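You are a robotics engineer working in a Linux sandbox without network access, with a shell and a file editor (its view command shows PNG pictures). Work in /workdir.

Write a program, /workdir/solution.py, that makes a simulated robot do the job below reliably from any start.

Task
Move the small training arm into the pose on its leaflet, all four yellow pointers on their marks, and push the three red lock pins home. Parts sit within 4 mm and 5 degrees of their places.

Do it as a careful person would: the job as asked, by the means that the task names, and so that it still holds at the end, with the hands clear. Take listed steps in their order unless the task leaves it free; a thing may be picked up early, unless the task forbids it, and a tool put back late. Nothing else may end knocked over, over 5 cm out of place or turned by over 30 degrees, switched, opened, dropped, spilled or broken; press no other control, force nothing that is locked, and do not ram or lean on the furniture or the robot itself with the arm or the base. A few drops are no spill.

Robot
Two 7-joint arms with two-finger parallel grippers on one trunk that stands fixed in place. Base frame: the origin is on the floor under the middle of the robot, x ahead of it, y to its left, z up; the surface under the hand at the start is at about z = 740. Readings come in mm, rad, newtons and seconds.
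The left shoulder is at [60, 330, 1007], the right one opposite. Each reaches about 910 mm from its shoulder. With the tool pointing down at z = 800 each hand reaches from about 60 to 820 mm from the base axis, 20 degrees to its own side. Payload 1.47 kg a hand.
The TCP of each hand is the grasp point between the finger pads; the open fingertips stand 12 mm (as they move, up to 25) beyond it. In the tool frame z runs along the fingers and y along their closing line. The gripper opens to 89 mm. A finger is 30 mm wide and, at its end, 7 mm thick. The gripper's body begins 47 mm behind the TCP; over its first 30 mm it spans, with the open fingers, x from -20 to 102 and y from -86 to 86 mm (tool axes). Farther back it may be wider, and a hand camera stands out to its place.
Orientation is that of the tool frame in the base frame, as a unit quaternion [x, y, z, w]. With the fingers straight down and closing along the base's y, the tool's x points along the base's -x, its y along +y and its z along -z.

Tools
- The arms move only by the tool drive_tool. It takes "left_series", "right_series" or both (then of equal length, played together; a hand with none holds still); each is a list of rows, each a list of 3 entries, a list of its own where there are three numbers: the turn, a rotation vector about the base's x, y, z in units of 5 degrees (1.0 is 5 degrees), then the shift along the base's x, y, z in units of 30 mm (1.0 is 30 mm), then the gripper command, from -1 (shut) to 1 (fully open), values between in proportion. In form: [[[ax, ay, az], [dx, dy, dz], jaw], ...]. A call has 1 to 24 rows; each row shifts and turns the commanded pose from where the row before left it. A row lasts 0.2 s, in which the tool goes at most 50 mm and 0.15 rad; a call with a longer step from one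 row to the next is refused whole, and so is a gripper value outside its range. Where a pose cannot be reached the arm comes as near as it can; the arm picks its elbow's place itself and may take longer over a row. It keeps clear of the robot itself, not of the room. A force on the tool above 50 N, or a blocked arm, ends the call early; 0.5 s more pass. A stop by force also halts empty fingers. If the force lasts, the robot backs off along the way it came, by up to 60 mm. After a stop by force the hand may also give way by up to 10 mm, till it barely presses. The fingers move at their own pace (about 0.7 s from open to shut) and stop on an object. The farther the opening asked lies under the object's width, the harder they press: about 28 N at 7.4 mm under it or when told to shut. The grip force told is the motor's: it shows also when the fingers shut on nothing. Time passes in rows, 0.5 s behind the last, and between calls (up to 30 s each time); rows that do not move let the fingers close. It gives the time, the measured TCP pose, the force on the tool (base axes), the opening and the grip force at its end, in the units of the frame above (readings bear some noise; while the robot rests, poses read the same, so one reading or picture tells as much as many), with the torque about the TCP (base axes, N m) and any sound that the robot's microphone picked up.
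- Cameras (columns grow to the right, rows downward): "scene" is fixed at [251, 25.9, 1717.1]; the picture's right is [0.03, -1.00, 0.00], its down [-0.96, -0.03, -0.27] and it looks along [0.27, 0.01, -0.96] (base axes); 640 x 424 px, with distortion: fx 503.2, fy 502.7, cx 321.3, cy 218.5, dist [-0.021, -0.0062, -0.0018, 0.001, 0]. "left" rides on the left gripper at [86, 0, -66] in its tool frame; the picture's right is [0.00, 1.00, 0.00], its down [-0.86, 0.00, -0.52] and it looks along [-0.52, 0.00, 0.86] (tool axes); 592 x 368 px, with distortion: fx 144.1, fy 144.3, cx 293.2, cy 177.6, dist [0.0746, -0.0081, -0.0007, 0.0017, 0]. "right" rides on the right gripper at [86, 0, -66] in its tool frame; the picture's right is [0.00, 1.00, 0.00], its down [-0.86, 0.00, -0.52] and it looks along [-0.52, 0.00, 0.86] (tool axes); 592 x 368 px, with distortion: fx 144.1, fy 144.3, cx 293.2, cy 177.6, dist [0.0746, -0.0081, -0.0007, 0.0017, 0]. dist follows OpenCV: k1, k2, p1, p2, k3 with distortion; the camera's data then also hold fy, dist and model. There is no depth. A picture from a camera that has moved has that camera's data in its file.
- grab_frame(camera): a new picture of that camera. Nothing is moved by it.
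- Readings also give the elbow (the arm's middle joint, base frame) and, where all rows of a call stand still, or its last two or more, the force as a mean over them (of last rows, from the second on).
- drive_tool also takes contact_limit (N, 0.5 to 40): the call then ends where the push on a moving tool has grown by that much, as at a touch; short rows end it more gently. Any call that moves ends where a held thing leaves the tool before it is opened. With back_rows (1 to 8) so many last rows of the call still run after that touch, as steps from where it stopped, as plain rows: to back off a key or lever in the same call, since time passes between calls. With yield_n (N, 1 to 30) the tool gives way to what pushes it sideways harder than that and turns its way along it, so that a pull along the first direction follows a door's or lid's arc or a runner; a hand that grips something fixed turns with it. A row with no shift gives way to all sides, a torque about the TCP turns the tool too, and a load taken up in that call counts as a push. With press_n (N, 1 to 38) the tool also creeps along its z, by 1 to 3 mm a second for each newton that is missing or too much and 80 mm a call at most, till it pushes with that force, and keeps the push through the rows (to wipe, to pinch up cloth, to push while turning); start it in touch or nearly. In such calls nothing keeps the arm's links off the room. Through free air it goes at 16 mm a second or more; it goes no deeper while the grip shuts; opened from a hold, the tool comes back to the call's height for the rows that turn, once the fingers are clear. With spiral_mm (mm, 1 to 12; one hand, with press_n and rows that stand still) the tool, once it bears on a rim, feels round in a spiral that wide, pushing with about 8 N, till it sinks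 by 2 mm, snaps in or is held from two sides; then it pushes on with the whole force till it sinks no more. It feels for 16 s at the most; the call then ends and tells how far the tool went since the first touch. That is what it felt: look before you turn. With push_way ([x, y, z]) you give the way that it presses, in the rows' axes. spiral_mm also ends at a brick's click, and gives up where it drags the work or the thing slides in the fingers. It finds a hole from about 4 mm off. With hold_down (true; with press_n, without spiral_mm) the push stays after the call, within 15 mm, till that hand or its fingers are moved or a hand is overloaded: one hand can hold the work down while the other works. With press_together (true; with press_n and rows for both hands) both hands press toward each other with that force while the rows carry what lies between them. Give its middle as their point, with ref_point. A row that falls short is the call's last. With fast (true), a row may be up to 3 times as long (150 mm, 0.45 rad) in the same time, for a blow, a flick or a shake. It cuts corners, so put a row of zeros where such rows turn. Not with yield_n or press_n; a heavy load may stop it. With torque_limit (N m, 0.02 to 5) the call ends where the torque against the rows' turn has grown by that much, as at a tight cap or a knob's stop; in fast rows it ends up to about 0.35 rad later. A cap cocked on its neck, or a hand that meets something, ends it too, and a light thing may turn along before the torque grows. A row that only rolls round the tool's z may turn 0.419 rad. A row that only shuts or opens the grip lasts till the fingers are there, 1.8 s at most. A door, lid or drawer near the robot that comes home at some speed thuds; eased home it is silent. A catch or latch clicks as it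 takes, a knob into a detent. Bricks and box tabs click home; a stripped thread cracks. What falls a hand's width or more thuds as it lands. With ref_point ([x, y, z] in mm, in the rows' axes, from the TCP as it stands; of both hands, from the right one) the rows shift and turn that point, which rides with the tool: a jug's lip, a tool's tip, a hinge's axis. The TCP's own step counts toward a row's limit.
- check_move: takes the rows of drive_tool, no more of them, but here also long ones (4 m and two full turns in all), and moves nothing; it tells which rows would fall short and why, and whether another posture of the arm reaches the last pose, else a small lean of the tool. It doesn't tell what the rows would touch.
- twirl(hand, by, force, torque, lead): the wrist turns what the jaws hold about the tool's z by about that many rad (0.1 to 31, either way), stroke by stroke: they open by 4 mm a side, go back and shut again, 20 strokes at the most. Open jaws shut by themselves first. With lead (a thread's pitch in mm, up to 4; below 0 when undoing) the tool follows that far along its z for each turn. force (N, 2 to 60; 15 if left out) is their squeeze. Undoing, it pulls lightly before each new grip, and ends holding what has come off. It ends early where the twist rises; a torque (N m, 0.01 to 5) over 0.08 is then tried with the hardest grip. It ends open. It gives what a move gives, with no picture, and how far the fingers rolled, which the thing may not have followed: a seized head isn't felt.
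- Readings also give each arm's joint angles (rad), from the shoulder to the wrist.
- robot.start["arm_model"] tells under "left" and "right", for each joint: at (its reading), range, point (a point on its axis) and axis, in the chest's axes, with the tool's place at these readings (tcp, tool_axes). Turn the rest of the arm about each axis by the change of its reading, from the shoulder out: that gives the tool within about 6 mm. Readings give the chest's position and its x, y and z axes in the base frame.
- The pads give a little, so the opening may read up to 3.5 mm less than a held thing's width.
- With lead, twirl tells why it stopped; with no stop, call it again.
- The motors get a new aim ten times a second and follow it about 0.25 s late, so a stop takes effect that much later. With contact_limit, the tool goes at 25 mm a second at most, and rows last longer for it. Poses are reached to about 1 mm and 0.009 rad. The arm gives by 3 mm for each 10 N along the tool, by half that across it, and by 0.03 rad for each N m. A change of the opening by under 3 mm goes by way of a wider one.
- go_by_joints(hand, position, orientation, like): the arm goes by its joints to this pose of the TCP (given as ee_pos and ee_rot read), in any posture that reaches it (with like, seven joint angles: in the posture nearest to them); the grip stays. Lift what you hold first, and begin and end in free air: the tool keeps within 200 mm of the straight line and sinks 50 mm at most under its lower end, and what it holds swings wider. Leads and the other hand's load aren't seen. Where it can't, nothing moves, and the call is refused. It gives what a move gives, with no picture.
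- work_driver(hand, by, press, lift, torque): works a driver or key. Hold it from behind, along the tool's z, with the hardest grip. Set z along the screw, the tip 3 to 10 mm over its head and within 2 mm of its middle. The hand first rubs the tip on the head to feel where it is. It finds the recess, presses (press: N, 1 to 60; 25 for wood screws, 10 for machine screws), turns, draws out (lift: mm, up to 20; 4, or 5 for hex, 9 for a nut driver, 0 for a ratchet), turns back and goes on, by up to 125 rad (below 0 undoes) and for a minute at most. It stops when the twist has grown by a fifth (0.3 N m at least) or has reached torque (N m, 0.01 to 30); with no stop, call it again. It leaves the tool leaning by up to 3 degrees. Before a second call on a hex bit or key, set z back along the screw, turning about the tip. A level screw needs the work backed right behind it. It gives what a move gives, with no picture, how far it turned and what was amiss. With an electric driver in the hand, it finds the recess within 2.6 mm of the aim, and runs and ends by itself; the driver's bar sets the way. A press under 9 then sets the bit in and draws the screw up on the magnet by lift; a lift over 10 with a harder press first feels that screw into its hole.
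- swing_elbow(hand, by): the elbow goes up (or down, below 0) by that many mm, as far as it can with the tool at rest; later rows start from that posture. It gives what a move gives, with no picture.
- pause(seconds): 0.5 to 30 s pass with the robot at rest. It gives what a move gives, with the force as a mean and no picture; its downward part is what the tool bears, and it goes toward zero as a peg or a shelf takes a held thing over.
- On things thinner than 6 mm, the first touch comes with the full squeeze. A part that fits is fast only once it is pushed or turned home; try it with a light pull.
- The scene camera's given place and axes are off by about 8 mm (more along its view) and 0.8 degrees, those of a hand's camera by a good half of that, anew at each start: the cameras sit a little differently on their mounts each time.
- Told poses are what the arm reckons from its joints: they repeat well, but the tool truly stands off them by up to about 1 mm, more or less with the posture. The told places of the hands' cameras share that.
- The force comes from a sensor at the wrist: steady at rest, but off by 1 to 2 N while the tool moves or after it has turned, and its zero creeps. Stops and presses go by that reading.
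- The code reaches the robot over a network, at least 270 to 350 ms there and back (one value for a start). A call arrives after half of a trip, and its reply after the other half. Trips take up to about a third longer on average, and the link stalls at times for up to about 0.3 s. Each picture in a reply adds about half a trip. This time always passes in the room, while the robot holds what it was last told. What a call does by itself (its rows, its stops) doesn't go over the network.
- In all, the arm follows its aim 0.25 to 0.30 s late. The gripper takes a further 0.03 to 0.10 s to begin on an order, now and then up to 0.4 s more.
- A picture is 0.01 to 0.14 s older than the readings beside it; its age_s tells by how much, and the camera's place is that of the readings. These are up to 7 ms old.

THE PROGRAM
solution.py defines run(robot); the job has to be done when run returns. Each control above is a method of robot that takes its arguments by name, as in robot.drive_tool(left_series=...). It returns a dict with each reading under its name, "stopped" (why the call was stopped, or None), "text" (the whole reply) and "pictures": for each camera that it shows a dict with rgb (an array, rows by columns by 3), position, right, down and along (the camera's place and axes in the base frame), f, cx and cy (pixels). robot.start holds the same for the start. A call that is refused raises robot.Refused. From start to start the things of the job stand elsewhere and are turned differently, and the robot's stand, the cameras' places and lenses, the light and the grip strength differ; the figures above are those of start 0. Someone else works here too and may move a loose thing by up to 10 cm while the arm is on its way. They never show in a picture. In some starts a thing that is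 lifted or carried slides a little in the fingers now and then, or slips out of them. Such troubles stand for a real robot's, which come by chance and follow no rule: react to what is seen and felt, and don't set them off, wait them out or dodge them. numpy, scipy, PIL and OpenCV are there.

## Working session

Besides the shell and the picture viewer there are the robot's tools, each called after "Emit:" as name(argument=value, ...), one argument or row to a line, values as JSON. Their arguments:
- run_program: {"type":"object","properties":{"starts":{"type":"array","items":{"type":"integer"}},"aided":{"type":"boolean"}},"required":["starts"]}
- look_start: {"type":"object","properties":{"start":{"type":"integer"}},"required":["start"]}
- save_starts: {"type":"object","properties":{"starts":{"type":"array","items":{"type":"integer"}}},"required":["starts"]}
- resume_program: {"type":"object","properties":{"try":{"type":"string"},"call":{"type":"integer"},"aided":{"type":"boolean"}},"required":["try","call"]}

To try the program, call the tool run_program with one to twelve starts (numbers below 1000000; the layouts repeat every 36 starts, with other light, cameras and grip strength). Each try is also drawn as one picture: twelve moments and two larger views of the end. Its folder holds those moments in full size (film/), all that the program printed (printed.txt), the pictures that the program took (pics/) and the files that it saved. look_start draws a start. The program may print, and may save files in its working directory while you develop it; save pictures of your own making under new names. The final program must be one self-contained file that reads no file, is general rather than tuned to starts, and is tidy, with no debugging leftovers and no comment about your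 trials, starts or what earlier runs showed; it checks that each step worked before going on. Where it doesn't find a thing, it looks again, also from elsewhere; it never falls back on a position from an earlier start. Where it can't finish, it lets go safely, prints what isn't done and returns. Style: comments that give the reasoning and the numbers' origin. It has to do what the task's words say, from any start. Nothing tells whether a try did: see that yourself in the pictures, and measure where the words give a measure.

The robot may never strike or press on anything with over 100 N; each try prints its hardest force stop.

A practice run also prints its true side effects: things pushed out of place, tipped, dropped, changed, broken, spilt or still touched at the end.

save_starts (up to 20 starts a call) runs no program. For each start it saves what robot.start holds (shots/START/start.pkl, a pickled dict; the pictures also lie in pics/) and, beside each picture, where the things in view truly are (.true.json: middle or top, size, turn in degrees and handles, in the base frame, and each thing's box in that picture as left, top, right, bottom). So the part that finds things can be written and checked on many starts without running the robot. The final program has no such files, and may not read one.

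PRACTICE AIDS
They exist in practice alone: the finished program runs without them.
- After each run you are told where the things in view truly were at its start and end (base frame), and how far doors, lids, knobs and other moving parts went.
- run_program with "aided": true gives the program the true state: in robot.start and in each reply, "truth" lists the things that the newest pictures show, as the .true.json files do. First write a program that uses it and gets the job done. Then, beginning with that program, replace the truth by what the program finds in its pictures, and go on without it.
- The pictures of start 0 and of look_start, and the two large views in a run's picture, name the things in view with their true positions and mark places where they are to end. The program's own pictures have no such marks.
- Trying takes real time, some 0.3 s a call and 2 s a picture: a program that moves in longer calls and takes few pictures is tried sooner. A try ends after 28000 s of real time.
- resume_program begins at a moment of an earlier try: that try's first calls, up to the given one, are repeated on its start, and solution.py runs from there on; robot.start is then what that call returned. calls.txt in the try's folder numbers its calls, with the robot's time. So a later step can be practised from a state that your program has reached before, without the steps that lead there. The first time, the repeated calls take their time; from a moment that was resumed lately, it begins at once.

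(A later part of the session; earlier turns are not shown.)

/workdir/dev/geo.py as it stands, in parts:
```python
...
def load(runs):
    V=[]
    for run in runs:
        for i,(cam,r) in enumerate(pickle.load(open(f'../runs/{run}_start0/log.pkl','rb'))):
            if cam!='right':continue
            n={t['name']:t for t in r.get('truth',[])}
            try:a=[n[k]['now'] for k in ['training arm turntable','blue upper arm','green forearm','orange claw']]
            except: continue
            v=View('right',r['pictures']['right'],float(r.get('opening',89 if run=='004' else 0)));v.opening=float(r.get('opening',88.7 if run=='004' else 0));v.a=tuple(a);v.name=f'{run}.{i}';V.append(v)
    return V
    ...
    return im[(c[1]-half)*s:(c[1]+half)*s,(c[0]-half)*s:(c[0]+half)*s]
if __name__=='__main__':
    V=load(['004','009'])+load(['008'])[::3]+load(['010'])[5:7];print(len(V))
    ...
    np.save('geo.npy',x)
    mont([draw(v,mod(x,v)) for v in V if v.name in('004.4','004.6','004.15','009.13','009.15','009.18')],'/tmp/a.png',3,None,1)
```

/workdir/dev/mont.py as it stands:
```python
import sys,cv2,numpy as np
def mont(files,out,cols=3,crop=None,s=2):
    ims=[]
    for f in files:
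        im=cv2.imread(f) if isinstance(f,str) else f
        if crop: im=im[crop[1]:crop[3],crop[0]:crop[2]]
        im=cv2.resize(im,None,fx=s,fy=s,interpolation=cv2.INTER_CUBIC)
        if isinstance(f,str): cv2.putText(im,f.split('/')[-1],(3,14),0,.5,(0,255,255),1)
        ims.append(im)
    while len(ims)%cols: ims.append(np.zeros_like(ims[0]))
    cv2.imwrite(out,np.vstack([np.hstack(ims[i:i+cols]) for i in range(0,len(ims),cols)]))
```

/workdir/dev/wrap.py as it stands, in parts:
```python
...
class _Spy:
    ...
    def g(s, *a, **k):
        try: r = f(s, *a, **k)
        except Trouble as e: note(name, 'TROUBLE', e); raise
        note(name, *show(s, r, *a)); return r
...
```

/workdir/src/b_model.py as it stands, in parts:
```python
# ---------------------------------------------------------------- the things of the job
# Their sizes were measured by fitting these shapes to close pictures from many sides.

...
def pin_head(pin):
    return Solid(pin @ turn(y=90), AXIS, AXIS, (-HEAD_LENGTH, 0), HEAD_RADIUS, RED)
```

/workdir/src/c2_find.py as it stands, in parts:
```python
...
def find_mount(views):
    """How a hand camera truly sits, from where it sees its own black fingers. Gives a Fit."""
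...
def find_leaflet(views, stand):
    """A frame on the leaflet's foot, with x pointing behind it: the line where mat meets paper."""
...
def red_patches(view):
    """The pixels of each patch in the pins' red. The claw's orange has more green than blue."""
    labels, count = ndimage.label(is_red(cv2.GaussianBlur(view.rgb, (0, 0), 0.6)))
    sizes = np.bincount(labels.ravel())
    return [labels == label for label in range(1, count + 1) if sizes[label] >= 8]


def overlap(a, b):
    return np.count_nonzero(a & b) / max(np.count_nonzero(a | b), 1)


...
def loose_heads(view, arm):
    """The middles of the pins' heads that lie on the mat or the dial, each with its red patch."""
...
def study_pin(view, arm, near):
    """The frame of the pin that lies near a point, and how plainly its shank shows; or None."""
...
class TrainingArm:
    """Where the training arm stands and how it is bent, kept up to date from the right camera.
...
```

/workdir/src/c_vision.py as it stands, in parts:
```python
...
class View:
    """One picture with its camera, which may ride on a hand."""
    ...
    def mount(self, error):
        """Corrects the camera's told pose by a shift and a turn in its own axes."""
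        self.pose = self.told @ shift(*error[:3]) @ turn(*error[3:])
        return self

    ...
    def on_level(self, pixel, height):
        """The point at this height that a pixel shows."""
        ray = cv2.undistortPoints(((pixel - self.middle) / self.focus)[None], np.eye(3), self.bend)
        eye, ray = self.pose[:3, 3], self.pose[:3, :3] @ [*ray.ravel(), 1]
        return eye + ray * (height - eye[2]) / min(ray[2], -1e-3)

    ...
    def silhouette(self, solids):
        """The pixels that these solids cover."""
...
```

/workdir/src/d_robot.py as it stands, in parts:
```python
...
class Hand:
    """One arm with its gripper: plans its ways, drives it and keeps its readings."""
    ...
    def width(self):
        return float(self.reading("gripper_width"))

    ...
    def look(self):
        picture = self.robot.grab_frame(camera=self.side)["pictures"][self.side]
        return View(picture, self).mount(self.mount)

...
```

```bash
cd /workdir; cat runs/013_start0/notes.txt; cat > dev/lg.py <<'E'
import sys,glob,pickle
from mont import *
def load(run):
    return pickle.load(open(glob.glob(f'/workdir/runs/{int(run):03d}_*')[0]+'/log.pkl','rb'))
if __name__=='__main__':
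    st,L=load(sys.argv[1]);ims=[]
    for i in range(int(sys.argv[2]),min(len(L),int(sys.argv[3]))):
        if L[i][0]=='grab_frame':
            im=np.ascontiguousarray(list(L[i][2]['pictures'].values())[0]['rgb'][:330,:592,::-1]);cv2.putText(im,str(i+1),(3,14),0,.5,(0,255,255),1);ims.append(im)
    mont(ims,'/tmp/a.png',3,None,1)
E
cd dev; python lg.py 13 85 200
```

```text
   16 7 refine 3 True 0.81 [ 625.6 -164.9   -1.1    0.5] [ 39.3  42.9 -96.   45.4] [-3.6  1.1  1.3  0.2  0.5  0.2] [40.0, 43.0, -96.0, 45.0]
   28 13 refine 3 True 0.84 [ 625.2 -164.6   -1.     0.6] [ 39.4  43.  -95.9  45.2] [-3.9  0.8  1.1  0.2  0.6  0.1] [40.0, 43.0, -96.0, 45.0]
   33 15 refine 1 True 0.74 [ 625.2 -164.7   -1.     0.6] [ 39.5  43.  -95.9  45.2] [-3.9  0.9  1.1  0.2  0.6  0.1] [40.0, 43.0, -96.0, 45.0]
   44 22 refine 1 True 0.83 [ 625.4 -165.    -0.9    0.6] [  0.3  43.1 -95.9  45.2] [-3.9  0.9  1.1  0.2  0.6  0.1] [0.4, 42.9, -96.1, 44.9]
   44 22 turn_joint 0 0.0
   52 25 refine 1 True 0.87 [ 625.6 -164.8   -0.6    0.6] [ -0.1  42.9 -95.9  45.1] [-3.9  0.9  1.1  0.2  0.6  0.1] [0.4, 42.9, -96.1, 44.9]
   64 32 refine 1 True 0.88 [ 625.6 -164.7   -0.4    0.7] [  0.3  74.5 -96.1  44.9] [-3.9  0.9  1.   0.2  0.6  0.1] [0.8, 74.6, -96.2, 44.8]
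   64 32 turn_joint 1 75.0
   69 34 refine 1 True 0.87 [ 625.7 -165.1   -0.1    0.7] [  0.3  74.5 -96.1  45.3] [-3.9  0.8  1.   0.2  0.6  0.1] [0.8, 74.6, -96.2, 44.8]
   81 41 refine 1 True 0.93 [ 625.6 -165.    -0.3    0.7] [  0.3  74.4 -49.   44.9] [-3.9  0.8  1.   0.2  0.6  0.1] [0.7, 74.5, -48.9, 44.8]
   81 41 turn_joint 2 -50.0
   85 43 refine 1 True 0.69 [ 625.6 -165.1   -0.2    0.7] [  0.2  74.5 -48.9  44.8] [-3.9  0.8  1.   0.2  0.6  0.1] [0.7, 74.5, -48.9, 44.8]
  102 51 refine 1 True 0.69 [ 625.7 -165.4    0.     0.7] [  0.2  74.9 -49.2 -59.4] [-3.9  0.8  1.   0.2  0.6  0.1] [0.7, 75.2, -49.5, -59.7]
  102 51 turn_joint 3 -60.0
  116 57 refine 3 True 0.82 [ 625.2 -164.7   -0.3    0.7] [  0.   75.2 -49.4 -59.3] [-3.9  0.8  0.7  0.2  0.5  0.1] [0.7, 75.2, -49.5, -59.7]
  131 62 find_pin [492.9 138.4 748. ] 58.55
  144 69 touch -1.73 1.0
  148 71 pick right 1 True
  156 75 refine 1 True 0.77 [ 625.  -164.6   -0.7    0.7] [  0.   75.2 -49.5 -59.3] [-3.9  0.8  0.7  0.2  0.5  0.1] [0.7, 75.2, -49.5, -59.7]
  160 78 -20 [-20.2   0.2  -0.5] [ 0.1 -0.1 -0. ] None False
  162 79 -17 [-17.2  -0.   -0.3] [ 0.2 -0.4  0.1] None False
  163 80 -14 [-13.9   0.1  -0.3] [ 0.  -0.1  0.3] None False
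  164 81 -11 [-11.5   0.8  -0.1] [-2.   0.6  0.8] None False
  165 82 -8 [-8.6  0.5 -0.3] [-2.1  1.5  1. ] None False
  166 83 -5 [-5.9  0.6 -0.1] [-2.2  2.   1.5] None False
  167 84 -2 [-4.2  0.5 -0. ] [-4.2  1.2  2.7] None False
  168 85 1 [-2.2  0.5 -0.1] [-8.3  0.5  4. ] None False
  169 86 ['heard: snap']
  169 86 4 [ 1.5  0.7 -0.1] [-6.1  0.7  2.7] snap True
  170 87 7 [ 2.1  0.7 -0.1] [-10.6  -0.5   4.5] snap False
  171 88 10 [ 2.2  0.8 -0.4] [-17.1  -2.2   6.9] snap False
  173 89 13 [ 2.3  0.9 -0.9] [-21.1  -2.9   7.7] snap False
  177 93 insert turntable None
  217 108 find_pin TROUBLE no loose pin is in sight
  217 108 cpu 16.46
```

View /tmp/a.png

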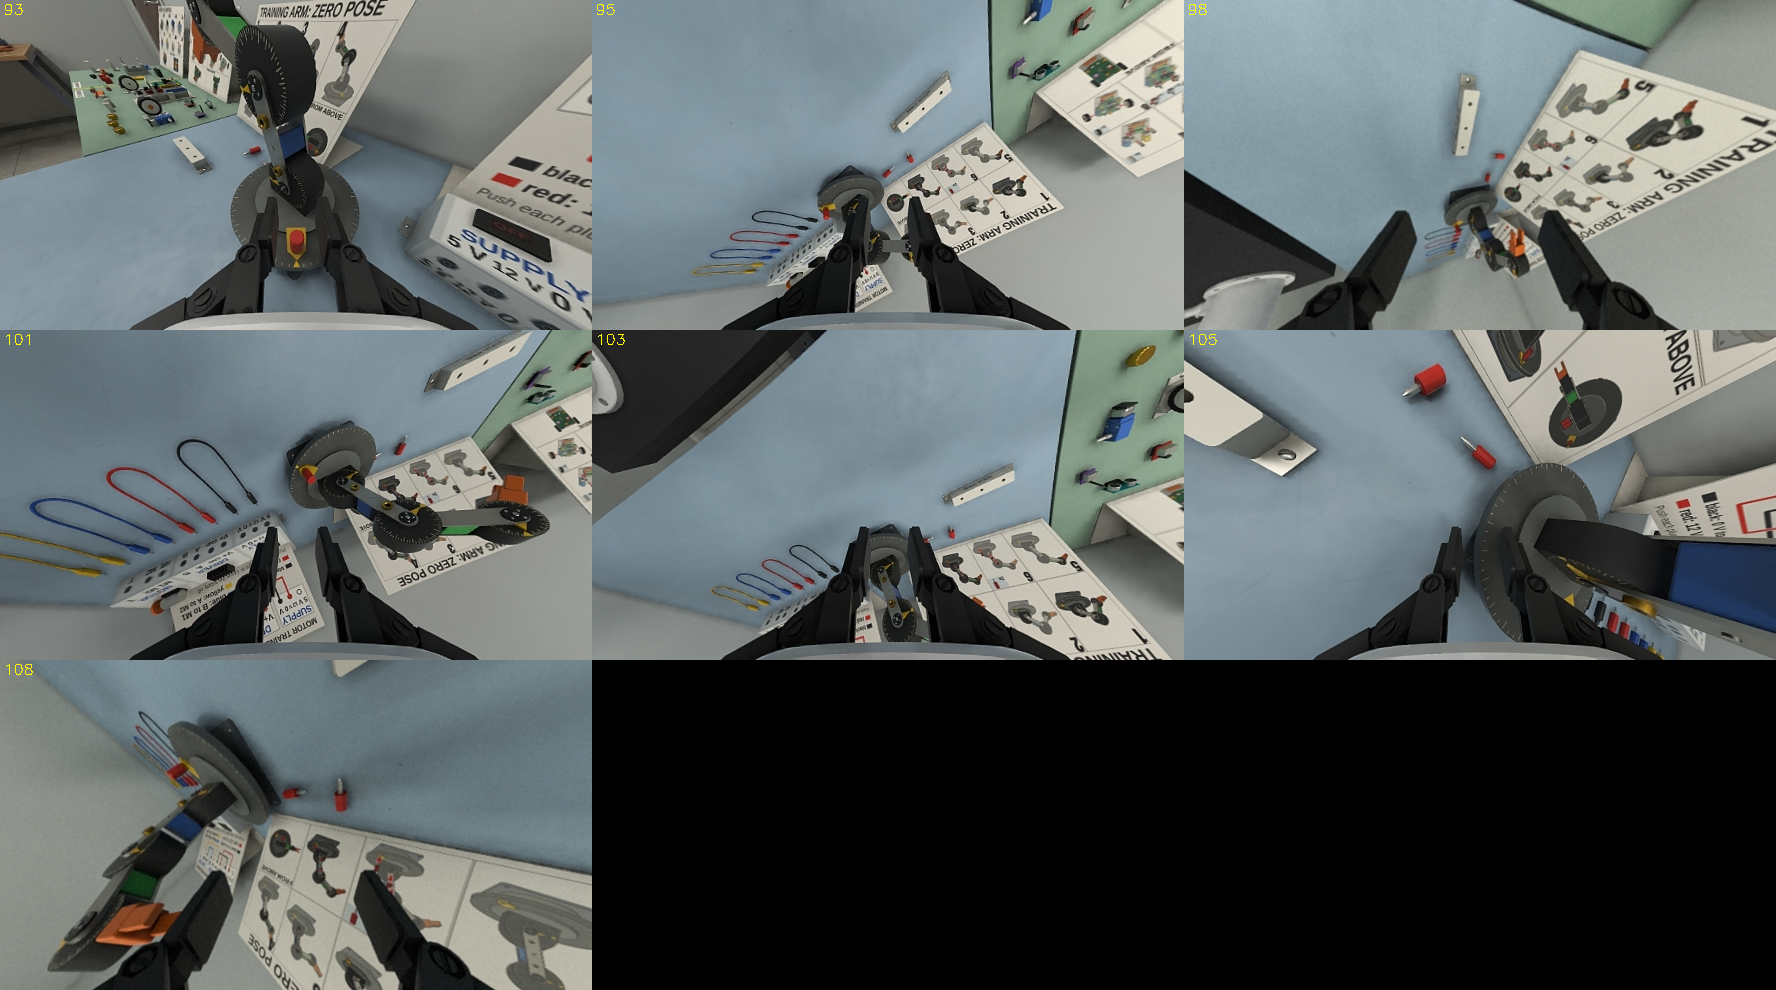

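```bash
cd /workdir/dev; export OMP_NUM_THREADS=1; cat > rp.py <<'E'
import sys,pickle,time,glob
exec(''.join(open('/workdir/src/'+f).read() for f in ['a_geom.py','b_model.py','c_vision.py','c2_find.py','d_robot.py','e_job.py']))
from lg import load,mont
np.set_printoptions(precision=2,suppress=True,linewidth=200)
def note(*a): print(*a)
class R:
    def __init__(s,st): s.start=st
def views(run):
    "index (as in notes) -> View, mounted roughly"
    st,L=load(run);rd=dict(st);H={c:Hand(R(st),c,rd) for c in('left','right')};V={}
    for i,(n,k,x) in enumerate(L):
        if n=='grab_frame':
            c=k['camera'];V[i+1]=View(x['pictures'][c],H.get(c));V[i+1].truth=x.get('truth');V[i+1].w=H[c].width()
        else: rd.update(x)
    import re
    rows=[l for l in open(glob.glob(f'/workdir/runs/{int(run):03d}_*')[0]+'/notes.txt') if ' refine ' in l and 'True' in l]
    arm=TrainingArm.__new__(TrainingArm);arm.locked=[]
    if rows: arm.stand,arm.angles,arm.mount=[np.array(g.split(),float) for g in re.findall(r'\[([^\]]*)\]',rows[-1])[:3]]
    else: arm.mount=find_mount([v for v in V.values() if v.side=='right'][:1]).numbers
    lm=find_mount([v for v in V.values() if v.side=='left'][:1]).numbers
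    for v in V.values(): v.mount(arm.mount if v.side=='right' else lm)
    return V,arm
E
cat > t5.py <<'E'
from rp import *
V,arm=views(13);arm.locked=['turntable']
for i in (95,98,101,103,105,108):
    v=V[i];print(i,[p.sum() for p in red_patches(v)])
    for m,p in loose_heads(v,arm):
        pin,c=study_pin(v,arm,m);print('  ',m,p.sum(),None if pin is None else (pin[:3,3],np.degrees(np.arctan2(pin[1,0],pin[0,0])).round(),overlap(v.silhouette([pin_head(pin)]),p)),c)
L=find_leaflet([V[i] for i in (4,7) if i in V],arm.stand);print(L,list(V))
v=V[93]
for px,z in [((425,225),740),((415,258),740),((520,330),740)]: print(v.on_level(np.array(px,float),z))
E
python t5.py
```

```text
95 [np.int64(22), np.int64(18), np.int64(27), np.int64(32), np.int64(52), np.int64(38), np.int64(29)]
98 [np.int64(37), np.int64(22), np.int64(36)]
101 [np.int64(16), np.int64(69), np.int64(273), np.int64(118), np.int64(18), np.int64(8), np.int64(8), np.int64(100), np.int64(15), np.int64(112), np.int64(17), np.int64(19), np.int64(8)]
103 [np.int64(49), np.int64(35), np.int64(16), np.int64(34), np.int64(36), np.int64(13), np.int64(14)]
   [666.62 -34.79 748.  ] 16 None 0
105 [np.int64(62), np.int64(629), np.int64(79), np.int64(312), np.int64(207), np.int64(88), np.int64(160), np.int64(125)]
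108 [np.int64(168), np.int64(87), np.int64(121), np.int64(208), np.int64(11), np.int64(12), np.int64(12), np.int64(12), np.int64(41), np.int64(22)]
[[  0.99   0.1    0.   733.  ]
 [ -0.1    0.99   0.    35.4 ]
 [  0.     0.     1.   740.  ]
 [  0.     0.     0.     1.  ]] [3, 5, 7, 9, 11, 13, 15, 22, 25, 32, 34, 41, 43, 51, 53, 55, 57, 59, 62, 64, 66, 72, 75, 77, 93, 95, 98, 101, 103, 105, 108]
[ 768.77 -335.45  740.  ]
[ 699.64 -339.47  740.  ]
[ 701.04 -433.07  740.  ]
```

```bash
cd /workdir && ls && cat build.sh && wc -l src/* dev/* && cat src/a_geom.py src/b_model.py
```

```text
__pycache__
build.sh
dev
pics
runs
shots
solution.py
src
start0
tab.py
#!/bin/sh
cd /workdir; cat src/a_geom.py src/b_model.py src/c_vision.py src/c2_find.py src/d_robot.py src/e_job.py > solution.py
[ "$1" = final ] || cat dev/wrap.py >> solution.py
python -m py_compile solution.py
   142 src/a_geom.py
    84 src/b_model.py
   251 src/c2_find.py
   184 src/c_vision.py
   256 src/d_robot.py
   341 src/e_job.py
    30 dev/ba0.py
     1 dev/c0.npy
    19 dev/cam.py
    19 dev/e1.py
    27 dev/e2.py
    18 dev/e3.py
    21 dev/e4.py
    43 dev/e5.py
    37 dev/e6.py
    25 dev/e7.py
    27 dev/e8.py
     2 dev/geo.npy
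    65 dev/geo.py
    33 dev/ikfit.py
    34 dev/kin.py
    10 dev/lg.py
    11 dev/mont.py
    12 dev/o1.py
    27 dev/o2.py
    17 dev/push.py
    22 dev/rp.py
    22 dev/sim.py
    17 dev/t1.py
    16 dev/t2.py
    15 dev/t3.py
    28 dev/t4.py
     9 dev/t5.py
     4 dev/v.py
    45 dev/wrap.py
    58 dev/xlib.py
  1972 total
import copy
import itertools

import cv2
import numpy as np
from scipy import ndimage
from scipy.linalg import block_diag
from scipy.spatial.transform import Rotation

TABLE = 740.0                       # height of the work surface, from the task
UP = np.array([0.0, 0.0, 1.0])


class Trouble(Exception):
    """A step did not work; the message says which."""


# ---------------------------------------------------------------- poses
# A pose is a 4 x 4 matrix in mm. Angles are in degrees unless said otherwise.

def unit(v):
    v = np.asarray(v, float)
    return v / np.maximum(np.linalg.norm(v, axis=-1, keepdims=True), 1e-12)


def shift(x=0.0, y=0.0, z=0.0):
    pose = np.eye(4)
    pose[:3, 3] = x, y, z
    return pose


def turn(x=0.0, y=0.0, z=0.0):
    """The pose that turns by this rotation vector."""
    pose = np.eye(4)
    pose[:3, :3] = cv2.Rodrigues(np.radians([x, y, z]))[0]
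    return pose


def pose_from(origin, z, x):
    """The pose with this z axis whose x axis is nearest to the given one."""
    z = unit(z)
    x = unit(x - z * np.dot(z, x))
    pose = shift(*origin)
    pose[:3, :3] = np.column_stack([x, np.cross(z, x), z])
    return pose


def heading(azimuth, dip=0.0):
    """The unit vector at this angle from the base's x, dipping below the level."""
    azimuth, dip = np.radians([azimuth, dip])
    return np.array([np.cos(azimuth) * np.cos(dip), np.sin(azimuth) * np.cos(dip), -np.sin(dip)])


def place(pose, points):
    return np.asarray(points, float) @ pose[:3, :3].T + pose[:3, 3]


def local(pose, points):
    return (np.asarray(points, float) - pose[:3, 3]) @ pose[:3, :3]


def step_between(a, b):
    """The shift and the rotation vector, in base axes, that take pose a to pose b."""
    spin = Rotation.from_matrix(b[:3, :3] @ a[:3, :3].T).as_rotvec(degrees=True)
    return b[:3, 3] - a[:3, 3], spin


def blend(a, b, count):
    """So many even steps along the straight way from a to b, without a."""
    way, spin = step_between(a, b)
    parts = np.arange(1, count + 1)[:, None] / count
    poses = np.tile(a, (count, 1, 1))
    poses[:, :3, :3] = Rotation.from_rotvec(parts * spin, degrees=True).as_matrix() @ a[:3, :3]
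    poses[:, :3, 3] += parts * way
    return list(poses)


def evenly(count):
    """The middles of so many equal parts of the span from -1 to 1."""
    count = int(count)
    return [(2 * i + 1) / count - 1 for i in range(count)]


class Solid:
    """A box with its edges along z rounded outward by a radius: also a cylinder or a bar.

    Its look, if it has one, is the mix of red, green and blue that is higher on it than beside it.
    """

    def __init__(self, pose, x, y, z, radius=0.0, look=None):
        spans = np.array([x, y, z], float)
        self.pose = pose @ shift(*spans.mean(1))
        self.half = np.abs(spans[:, 1] - spans[:, 0]) / 2
        self.radius, self.look = radius, look

    def distance(self, points):
        x, y, z = np.moveaxis(np.abs(local(self.pose, points)) - self.half, -1, 0)
        flat = np.hypot(np.maximum(x, 0), np.maximum(y, 0)) + np.minimum(np.maximum(x, y), 0)
        flat = flat - self.radius
        return np.hypot(np.maximum(flat, 0), np.maximum(z, 0)) + np.minimum(np.maximum(flat, z), 0)

    def outline(self, eye):
        """Points of the outline that this eye sees, in the solid's own axes.

        Each is a spot of the box (-1 to 1 on each axis), the wall's normal and the outline's course.
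        """
        eye = local(self.pose, eye)
        count = int(7 * np.sqrt(self.radius))       # small rounds are sampled more densely
        normals = [heading(360 * (i + 0.5) / count) for i in range(count)]
        spots = [np.sign(normal) for normal in normals]
        for axis, side in itertools.product((0, 1), (-1, 1)):
            for part in evenly(self.half[1 - axis] / 2):
                normals.append(side * np.eye(3)[axis])
                spots.append(normals[-1] + part * np.eye(3)[1 - axis])
        spots, normals = np.array(spots), np.array(normals)
        # Where the wall faces the eye, the outline runs along the far face's rim.
        facing = np.sum((eye - spots * self.half) * normals, 1) - self.radius
        spots[:, 2] = -np.sign(facing) * np.sign(eye[2])
        points = list(zip(spots, normals, np.cross(UP, normals)))
        # It passes from one rim to the other where the sight grazes a corner of the wall.
        for *signs, side in itertools.product((-1, 1), repeat=3):
            x, y = eye[:2] - signs * self.half[:2]
            spread = np.arccos(min(1, self.radius / np.hypot(x, y)))
            normal = heading(np.degrees(np.arctan2(y, x) + side * spread))
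            if (normal[:2] * signs > 0).all():
                points += [([*signs, part], normal, UP) for part in evenly(self.half[2] / 2)]
        return points

    def hull(self):
        """Points that span the solid."""
        normals = np.array([heading(azimuth) for azimuth in range(15, 360, 30)])
        rim = np.sign(normals) * self.half + self.radius * normals
        return place(self.pose, np.vstack([rim - UP * self.half, rim + UP * self.half]))


def distance_to(solids, points):
    nearest = np.full(np.shape(points)[:-1], np.inf)
    for solid in solids:
        nearest = np.minimum(nearest, solid.distance(points))
    return nearest


# ---------------------------------------------------------------- the things of the job
# Their sizes were measured by fitting these shapes to close pictures from many sides.

DARK = -np.ones(3) / 3
LIGHT = -DARK
WARM = np.array([0.7, 0.0, -0.7])   # yellow, brass and orange against grey or blue
GREY = np.array([0.7, 0.0, -1.0])   # the dial against the blue mat or white paper
RED = np.array([1.0, -0.5, -0.5])

JOINT_NAMES = ("turntable", "shoulder", "elbow", "wrist")   # in the leaflet's order
ON_MARKS = np.array([0.0, 75.0, -50.0, -60.0])  # where each scale carries its yellow mark
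JOINT_RANGES = [(-60, 60), (30, 120), (-105, 20), (-80, 80)]

# The frames of the base and the turntable stand on the table, with x toward the yellow mark and
# the yellow pointer. A link's frame has x along the link and z along its joint's axis, pointing
# into the face that carries the scales and the bushes.
BASE, TURNTABLE, HOUSING, UPPER_ARM, FOREARM, CLAW = range(6)
AXIS = (0, 0)
DIAL_HEIGHT = 50.0
ARM_PARTS = {                       # link, spans along x, y and z, radius, look
    "foot": (BASE, AXIS, AXIS, (0, 38), 75),
    "dial": (BASE, AXIS, AXIS, (38, 50), 100, GREY),
    "dial hole": (BASE, (80.5, 80.5), AXIS, (50, 50), 3.3, DARK),
    "dial mark": (BASE, (95.6, 95.6), AXIS, (50, 50), 3, WARM),
    "disc": (TURNTABLE, AXIS, AXIS, (55.5, 55.5), 62.5, LIGHT),
    "pointer": (TURNTABLE, (55, 84), (-12, 12), (55, 57), 0, WARM),
    "pointer's nose": (TURNTABLE, (83, 87), (-12, 12), (52, 58), 0),
    "pointer's bush": (TURNTABLE, (80.5, 80.5), AXIS, (57, 61), 7),
    "pointer's hole": (TURNTABLE, (80.5, 80.5), AXIS, (61, 61), 3.2, DARK),
    "shoulder drum": (HOUSING, AXIS, AXIS, (-18, 18), 36),
    "shoulder block": (HOUSING, (-36, 36), (-37, 0), (-18, 18), 0),
    "shoulder plate": (UPPER_ARM, (0, 30), AXIS, (-22.3, -20.3), 11.8, LIGHT),
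    "shoulder hub": (UPPER_ARM, AXIS, AXIS, (-23.6, -22.3), 9.5, DARK),
    "shoulder bush": (UPPER_ARM, (28, 28), AXIS, (-27, -22.3), 7, WARM),
    "upper arm": (UPPER_ARM, (30, 85), (-12.5, 12.5), (-23, 23), 0),
    "elbow plate": (UPPER_ARM, (85, 115), AXIS, (-22.3, -20.3), 11.8, LIGHT),
    "elbow hub": (UPPER_ARM, (115, 115), AXIS, (-23.6, -22.3), 9.5, DARK),
    "elbow bush": (UPPER_ARM, (87, 87), AXIS, (-27, -22.3), 7, WARM),
    "elbow drum": (FOREARM, AXIS, AXIS, (-18, 18), 36, DARK),
    "elbow mark": (FOREARM, (25.5, 25.5), (-21.4, -21.4), (-18, -18), 2.3, WARM),
    "forearm": (FOREARM, (20, 80), (-12, 12), (-16.5, 16.5), 0),
    "wrist plate": (FOREARM, (80, 100), AXIS, (-15.8, -13.8), 11.2, LIGHT),
    "wrist hub": (FOREARM, (100, 100), AXIS, (-17.9, -15.8), 9.2, DARK),
    "wrist drum": (CLAW, AXIS, AXIS, (-12, 12), 24.8, DARK),
    "wrist mark": (CLAW, (-19.2, -19.2), (11.1, 11.1), (-12, -12), 2.3, WARM),
    "claw": (CLAW, (20, 45), (-10.2, 10.2), (-11.4, 11.4), 0, WARM),
    "prongs": (CLAW, (40, 72), (-7, 7), (-11.4, 11.4), 0, WARM),
}

# A pin's frame lies where its head meets its shank, with x toward the tip.
HEAD_RADIUS, HEAD_LENGTH, SHANK_LENGTH = 8.0, 28.0, 20.0
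# The frames of pins that are home. The turntable is locked first, as the push on the other two
# pins would turn it; the lower of those comes next, while there is room above it for the fingers.
SEATS = {
    "turntable": (TURNTABLE, pose_from([80.5, 0, 62], [1, 0, 0], -UP)),
    "shoulder": (UPPER_ARM, pose_from([28, 0, -27], [1, 0, 0], UP)),
    "elbow": (UPPER_ARM, pose_from([87, 0, -27], [1, 0, 0], UP)),
}


def link_frames(stand, angles):
    """The frames of the training arm. Its stand is x, y, the rise over the table and the yaw.

    At a yaw of 0 the posed arm points along y, and the dial's mark lies 135 degrees right of x.
    """
    upright = shift(stand[0], stand[1], TABLE + stand[2]) @ turn(z=stand[3])
    base = upright @ turn(z=-135)
    spin = turn(z=angles[0])
    housing = upright @ spin @ pose_from([0, 0, 92], [1, 0, 0], [0, 1, 0])
    upper_arm = housing @ turn(z=angles[1])
    forearm = upper_arm @ shift(115) @ turn(z=angles[2])
    claw = forearm @ shift(100) @ turn(z=angles[3])
    return np.array([base, base @ spin, housing, upper_arm, forearm, claw])


def arm_solids(stand, angles):
    frames = link_frames(stand, angles)
    return [Solid(frames[link], *shape) for link, *shape in ARM_PARTS.values()]


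def pin_head(pin):
    return Solid(pin @ turn(y=90), AXIS, AXIS, (-HEAD_LENGTH, 0), HEAD_RADIUS, RED)
```

```bash
cd /workdir && cat src/c_vision.py
```

```text
# ---------------------------------------------------------------- pictures

OUT_OF_SIGHT = -1000.0


def fingertip(opening):
    """How far the fingertips stand beyond the TCP: they swing back as they open. Felt on the table."""
    return np.interp(opening, [30, 55, 89], [25.0, 22.0, 12.0])


def gripper_solids(tool, opening):
    """What a hand camera sees of its gripper: pads, their ribs, knuckles, levers and the body."""
    solids = [Solid(tool, (-28, 28), (-50, 50), (-62, -46))]
    for side in (0, 180):
        finger = tool @ turn(z=side) @ shift(0, opening / 2, fingertip(opening))
        solids += [Solid(finger, (-14.7, 14.7), (0, 8), (-44, -1), look=DARK),
                   Solid(finger, (-10, 10), (5, 15), (-44, -14)),
                   Solid(finger, (-15, 15), (-0.5, 20), (-65, -42)),
                   Solid(finger, (-10, 10), (20, 50), (-70, -58))]
    return solids


def camera_pose(picture):
    return pose_from(picture["position"], picture["along"], np.array(picture["right"]))


class View:
    """One picture with its camera, which may ride on a hand."""

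    def __init__(self, picture, hand=None):
        self.rgb = picture["rgb"].astype(np.float32)
        self.told = self.pose = camera_pose(picture)
        self.focus = np.array([picture["f"], picture.get("fy", picture["f"])])
        self.middle = np.array([picture["cx"], picture["cy"]])
        self.bend = np.array(picture.get("dist", np.zeros(5)), float)
        self.gripper = []
        if hand:
            self.side, self.tool = hand.side, self.told @ np.linalg.inv(hand.camera)
            self.gripper = gripper_solids(self.tool, hand.width())

    def mount(self, error):
        """Corrects the camera's told pose by a shift and a turn in its own axes."""
        self.pose = self.told @ shift(*error[:3]) @ turn(*error[3:])
        return self

    def with_fingers(self):
        """The same view, in which what lies at the fingers counts too."""
        view = copy.copy(self)
        view.gripper = []
        return view

    def pixels(self, points):
        """Where the points show; far outside the picture for those out of the lens's field."""
        x, y, depth = np.moveaxis(local(self.pose, points), -1, 0)
        x, y = x / np.maximum(depth, 1e-3), y / np.maximum(depth, 1e-3)
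        k1, k2, p1, p2 = self.bend[:4]
        r2 = x * x + y * y
        gain = 1 + k1 * r2 + k2 * r2 * r2
        bent = np.stack([x * gain + 2 * p1 * x * y + p2 * (r2 + 2 * x * x),
                         y * gain + 2 * p2 * x * y + p1 * (r2 + 2 * y * y)], -1)
        # Beyond the picture's corners the distortion's formula folds back inward.
        return np.where(r2[..., None] < 5, bent * self.focus + self.middle, OUT_OF_SIGHT)

    def on_level(self, pixel, height):
        """The point at this height that a pixel shows."""
        ray = cv2.undistortPoints(((pixel - self.middle) / self.focus)[None], np.eye(3), self.bend)
        eye, ray = self.pose[:3, 3], self.pose[:3, :3] @ [*ray.ravel(), 1]
        return eye + ray * (height - eye[2]) / min(ray[2], -1e-3)

    def colours(self, pixels):
        where = np.moveaxis(pixels[..., ::-1], -1, 0)
        return np.stack([ndimage.map_coordinates(self.rgb[..., i], where, order=1, mode="nearest")
                         for i in range(3)], -1)

    def silhouette(self, solids):
        """The pixels that these solids cover."""
        covered = np.zeros(self.rgb.shape[:2], np.uint8)
        for solid in solids:
            corners = self.pixels(solid.hull())
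            corners = np.int32(16 * corners[corners[:, 0] > OUT_OF_SIGHT])
            if len(corners):
                cv2.fillConvexPoly(covered, cv2.convexHull(corners), 1, shift=4)
        return covered > 0

    def shows(self, pixels):
        """Which pixels lie in the picture and well clear of the camera's own gripper."""
        free = cv2.erode(np.uint8(~self.silhouette(self.gripper)), np.ones((7, 7))) > 0
        return ndimage.map_coordinates(free, np.moveaxis(pixels[..., ::-1], -1, 0), order=0)

    def hidden(self, points, solids):
        """Which points have a solid in their line of sight, tried at growing steps."""
        steps = 0.6 + np.arange(30) ** 1.55
        sight = points[:, None] + steps[:, None] * unit(self.pose[:3, 3] - points)[:, None]
        return distance_to(solids, sight).min(1) < -0.1

    def edges(self, pixels, across, looks, reach):
        """How many pixels along `across` the steepest fall of each look lies, and how steep it is."""
        steps = np.arange(-np.ceil(reach.max(initial=1)) - 1, np.ceil(reach.max(initial=1)) + 1.1, 0.5)
        along = across[:, ::-1] * [1, -1]
        lines = pixels[:, None] + steps[:, None] * across[:, None]
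        colours = sum(self.colours(lines + aside * along[:, None]) for aside in (-0.8, 0, 0.8)) / 3
        fall = -2 * ndimage.gaussian_filter1d(np.sum(colours * looks[:, None], 2), 1.2, order=1)
        # Of two like edges the nearer one is taken.
        peaks = (fall[:, 1:-1] >= fall[:, :-2]) & (fall[:, 1:-1] >= fall[:, 2:])
        worth = peaks * fall[:, 1:-1] * np.maximum(0, 1 - (steps[1:-1] / (reach[:, None] + 0.5)) ** 2)
        best = worth.argmax(1)
        before, top, after = (fall[np.arange(len(best)), best + i] for i in range(3))
        summit = 0.25 * (after - before) / np.maximum(2 * top - before - after, 1e-6)
        return steps[best + 1] + np.clip(summit, -0.25, 0.25), np.where(worth.max(1) > 0, top, 0)


class Trace:
    """The points of the solids' outlines that a view shows, each with the nearest edge."""

    def __init__(self, view, solids, hiders, reach):
        rows = [(i, *point) for i, solid in enumerate(solids) if solid.look is not None
                for point in solid.outline(view.pose[:3, 3])]
        columns = [np.array(column) for column in zip(*rows)]
        self.owner, self.spots, self.normals, _ = columns
        points = self.points(solids)
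        seen = view.shows(view.pixels(points))
        seen[seen] = ~view.hidden(points[seen], [*solids, *hiders])
        self.owner, self.spots, self.normals, course = (column[seen] for column in columns)
        self.view, self.pixels = view, view.pixels(points[seen])
        ahead, outward = (view.pixels(self.points(solids, 0.1 * way)) - self.pixels
                          for way in (course, self.normals))
        across = unit(ahead)[:, ::-1] * [1, -1]
        self.across = across * np.sign(np.sum(across * outward, 1, keepdims=True))
        self.reach = np.clip(reach * view.focus[0] / local(view.pose, points[seen])[:, 2], 1.5, 25)
        looks = np.array([solids[i].look for i in self.owner]).reshape(-1, 3)
        self.offset, steepness = view.edges(self.pixels, self.across, looks, self.reach)
        # Falls under 2 grey levels a pixel are the camera's grain; from 6 on an edge is plain.
        self.trust = np.clip((steepness - 2) / 4, 0, 1)

    def points(self, solids, beyond=0.0):
        poses, halves, radii = (np.array(values)[self.owner] for values in
                                zip(*[(s.pose, s.half, [s.radius]) for s in solids]))
        inside = self.spots * halves + radii * self.normals + beyond
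        return (poses[:, :3, :3] @ inside[..., None])[..., 0] + poses[:, :3, 3]

    def moved(self, solids):
        """By how many pixels the outlines move outward with the solids in these other places."""
        return np.sum((self.view.pixels(self.points(solids)) - self.pixels) * self.across, 1)


class Fit:
    """The numbers at which a model's outlines lie best on the edges in the views.

    model(numbers) gives the solids and may correct the views' cameras. doubt is the covariance of
    the guess, and edges are first sought `reach` mm to each side.
    """

    EDGE_ERROR = 1.2                # pixels; generous, since neighbouring points err alike

    def __init__(self, views, model, guess, doubt, reach, hiders=()):
        numbers, prior = np.array(guess, float), np.linalg.inv(doubt)
        for span in np.geomspace(reach, 2, int(2 + 2 * np.log(reach))):
            solids = model(numbers)
            traces = [Trace(view, solids, hiders, span) for view in views]
            offset, trust, width, self.owner = (
                np.concatenate([getattr(trace, name) for trace in traces])
                for name in ("offset", "trust", "reach", "owner"))
            slopes = np.empty((len(offset), len(numbers)))
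            for i, nudge in enumerate(0.01 * np.eye(len(numbers))):
                solids = model(numbers + nudge)
                slopes[:, i] = np.concatenate([trace.moved(solids) for trace in traces]) / 0.01
            left = offset
            # Weights that fall off ever faster drop the edges that belong to something else.
            for share in (1.0, 0.6, 0.4, 0.25, 0.25):
                weighted = slopes.T * trust / (1 + (left / (share * width)) ** 2) ** 1.5 / self.EDGE_ERROR ** 2
                self.doubt = np.linalg.inv(prior + weighted @ slopes)
                change = self.doubt @ (weighted @ offset + prior @ (guess - numbers))
                left = offset - slopes @ change
            numbers = numbers + change
        model(numbers)
        self.numbers = numbers
        self.on_edge = (trust > 0.3) & (np.abs(left) < 0.5 * width)

    def share(self, *solids):
        """Which part of the outline in sight lies on edges, of these solids or of all."""
        counted = np.isin(self.owner, solids) | (not solids)
        return self.on_edge[counted].sum() / max(counted.sum(), 10)
```

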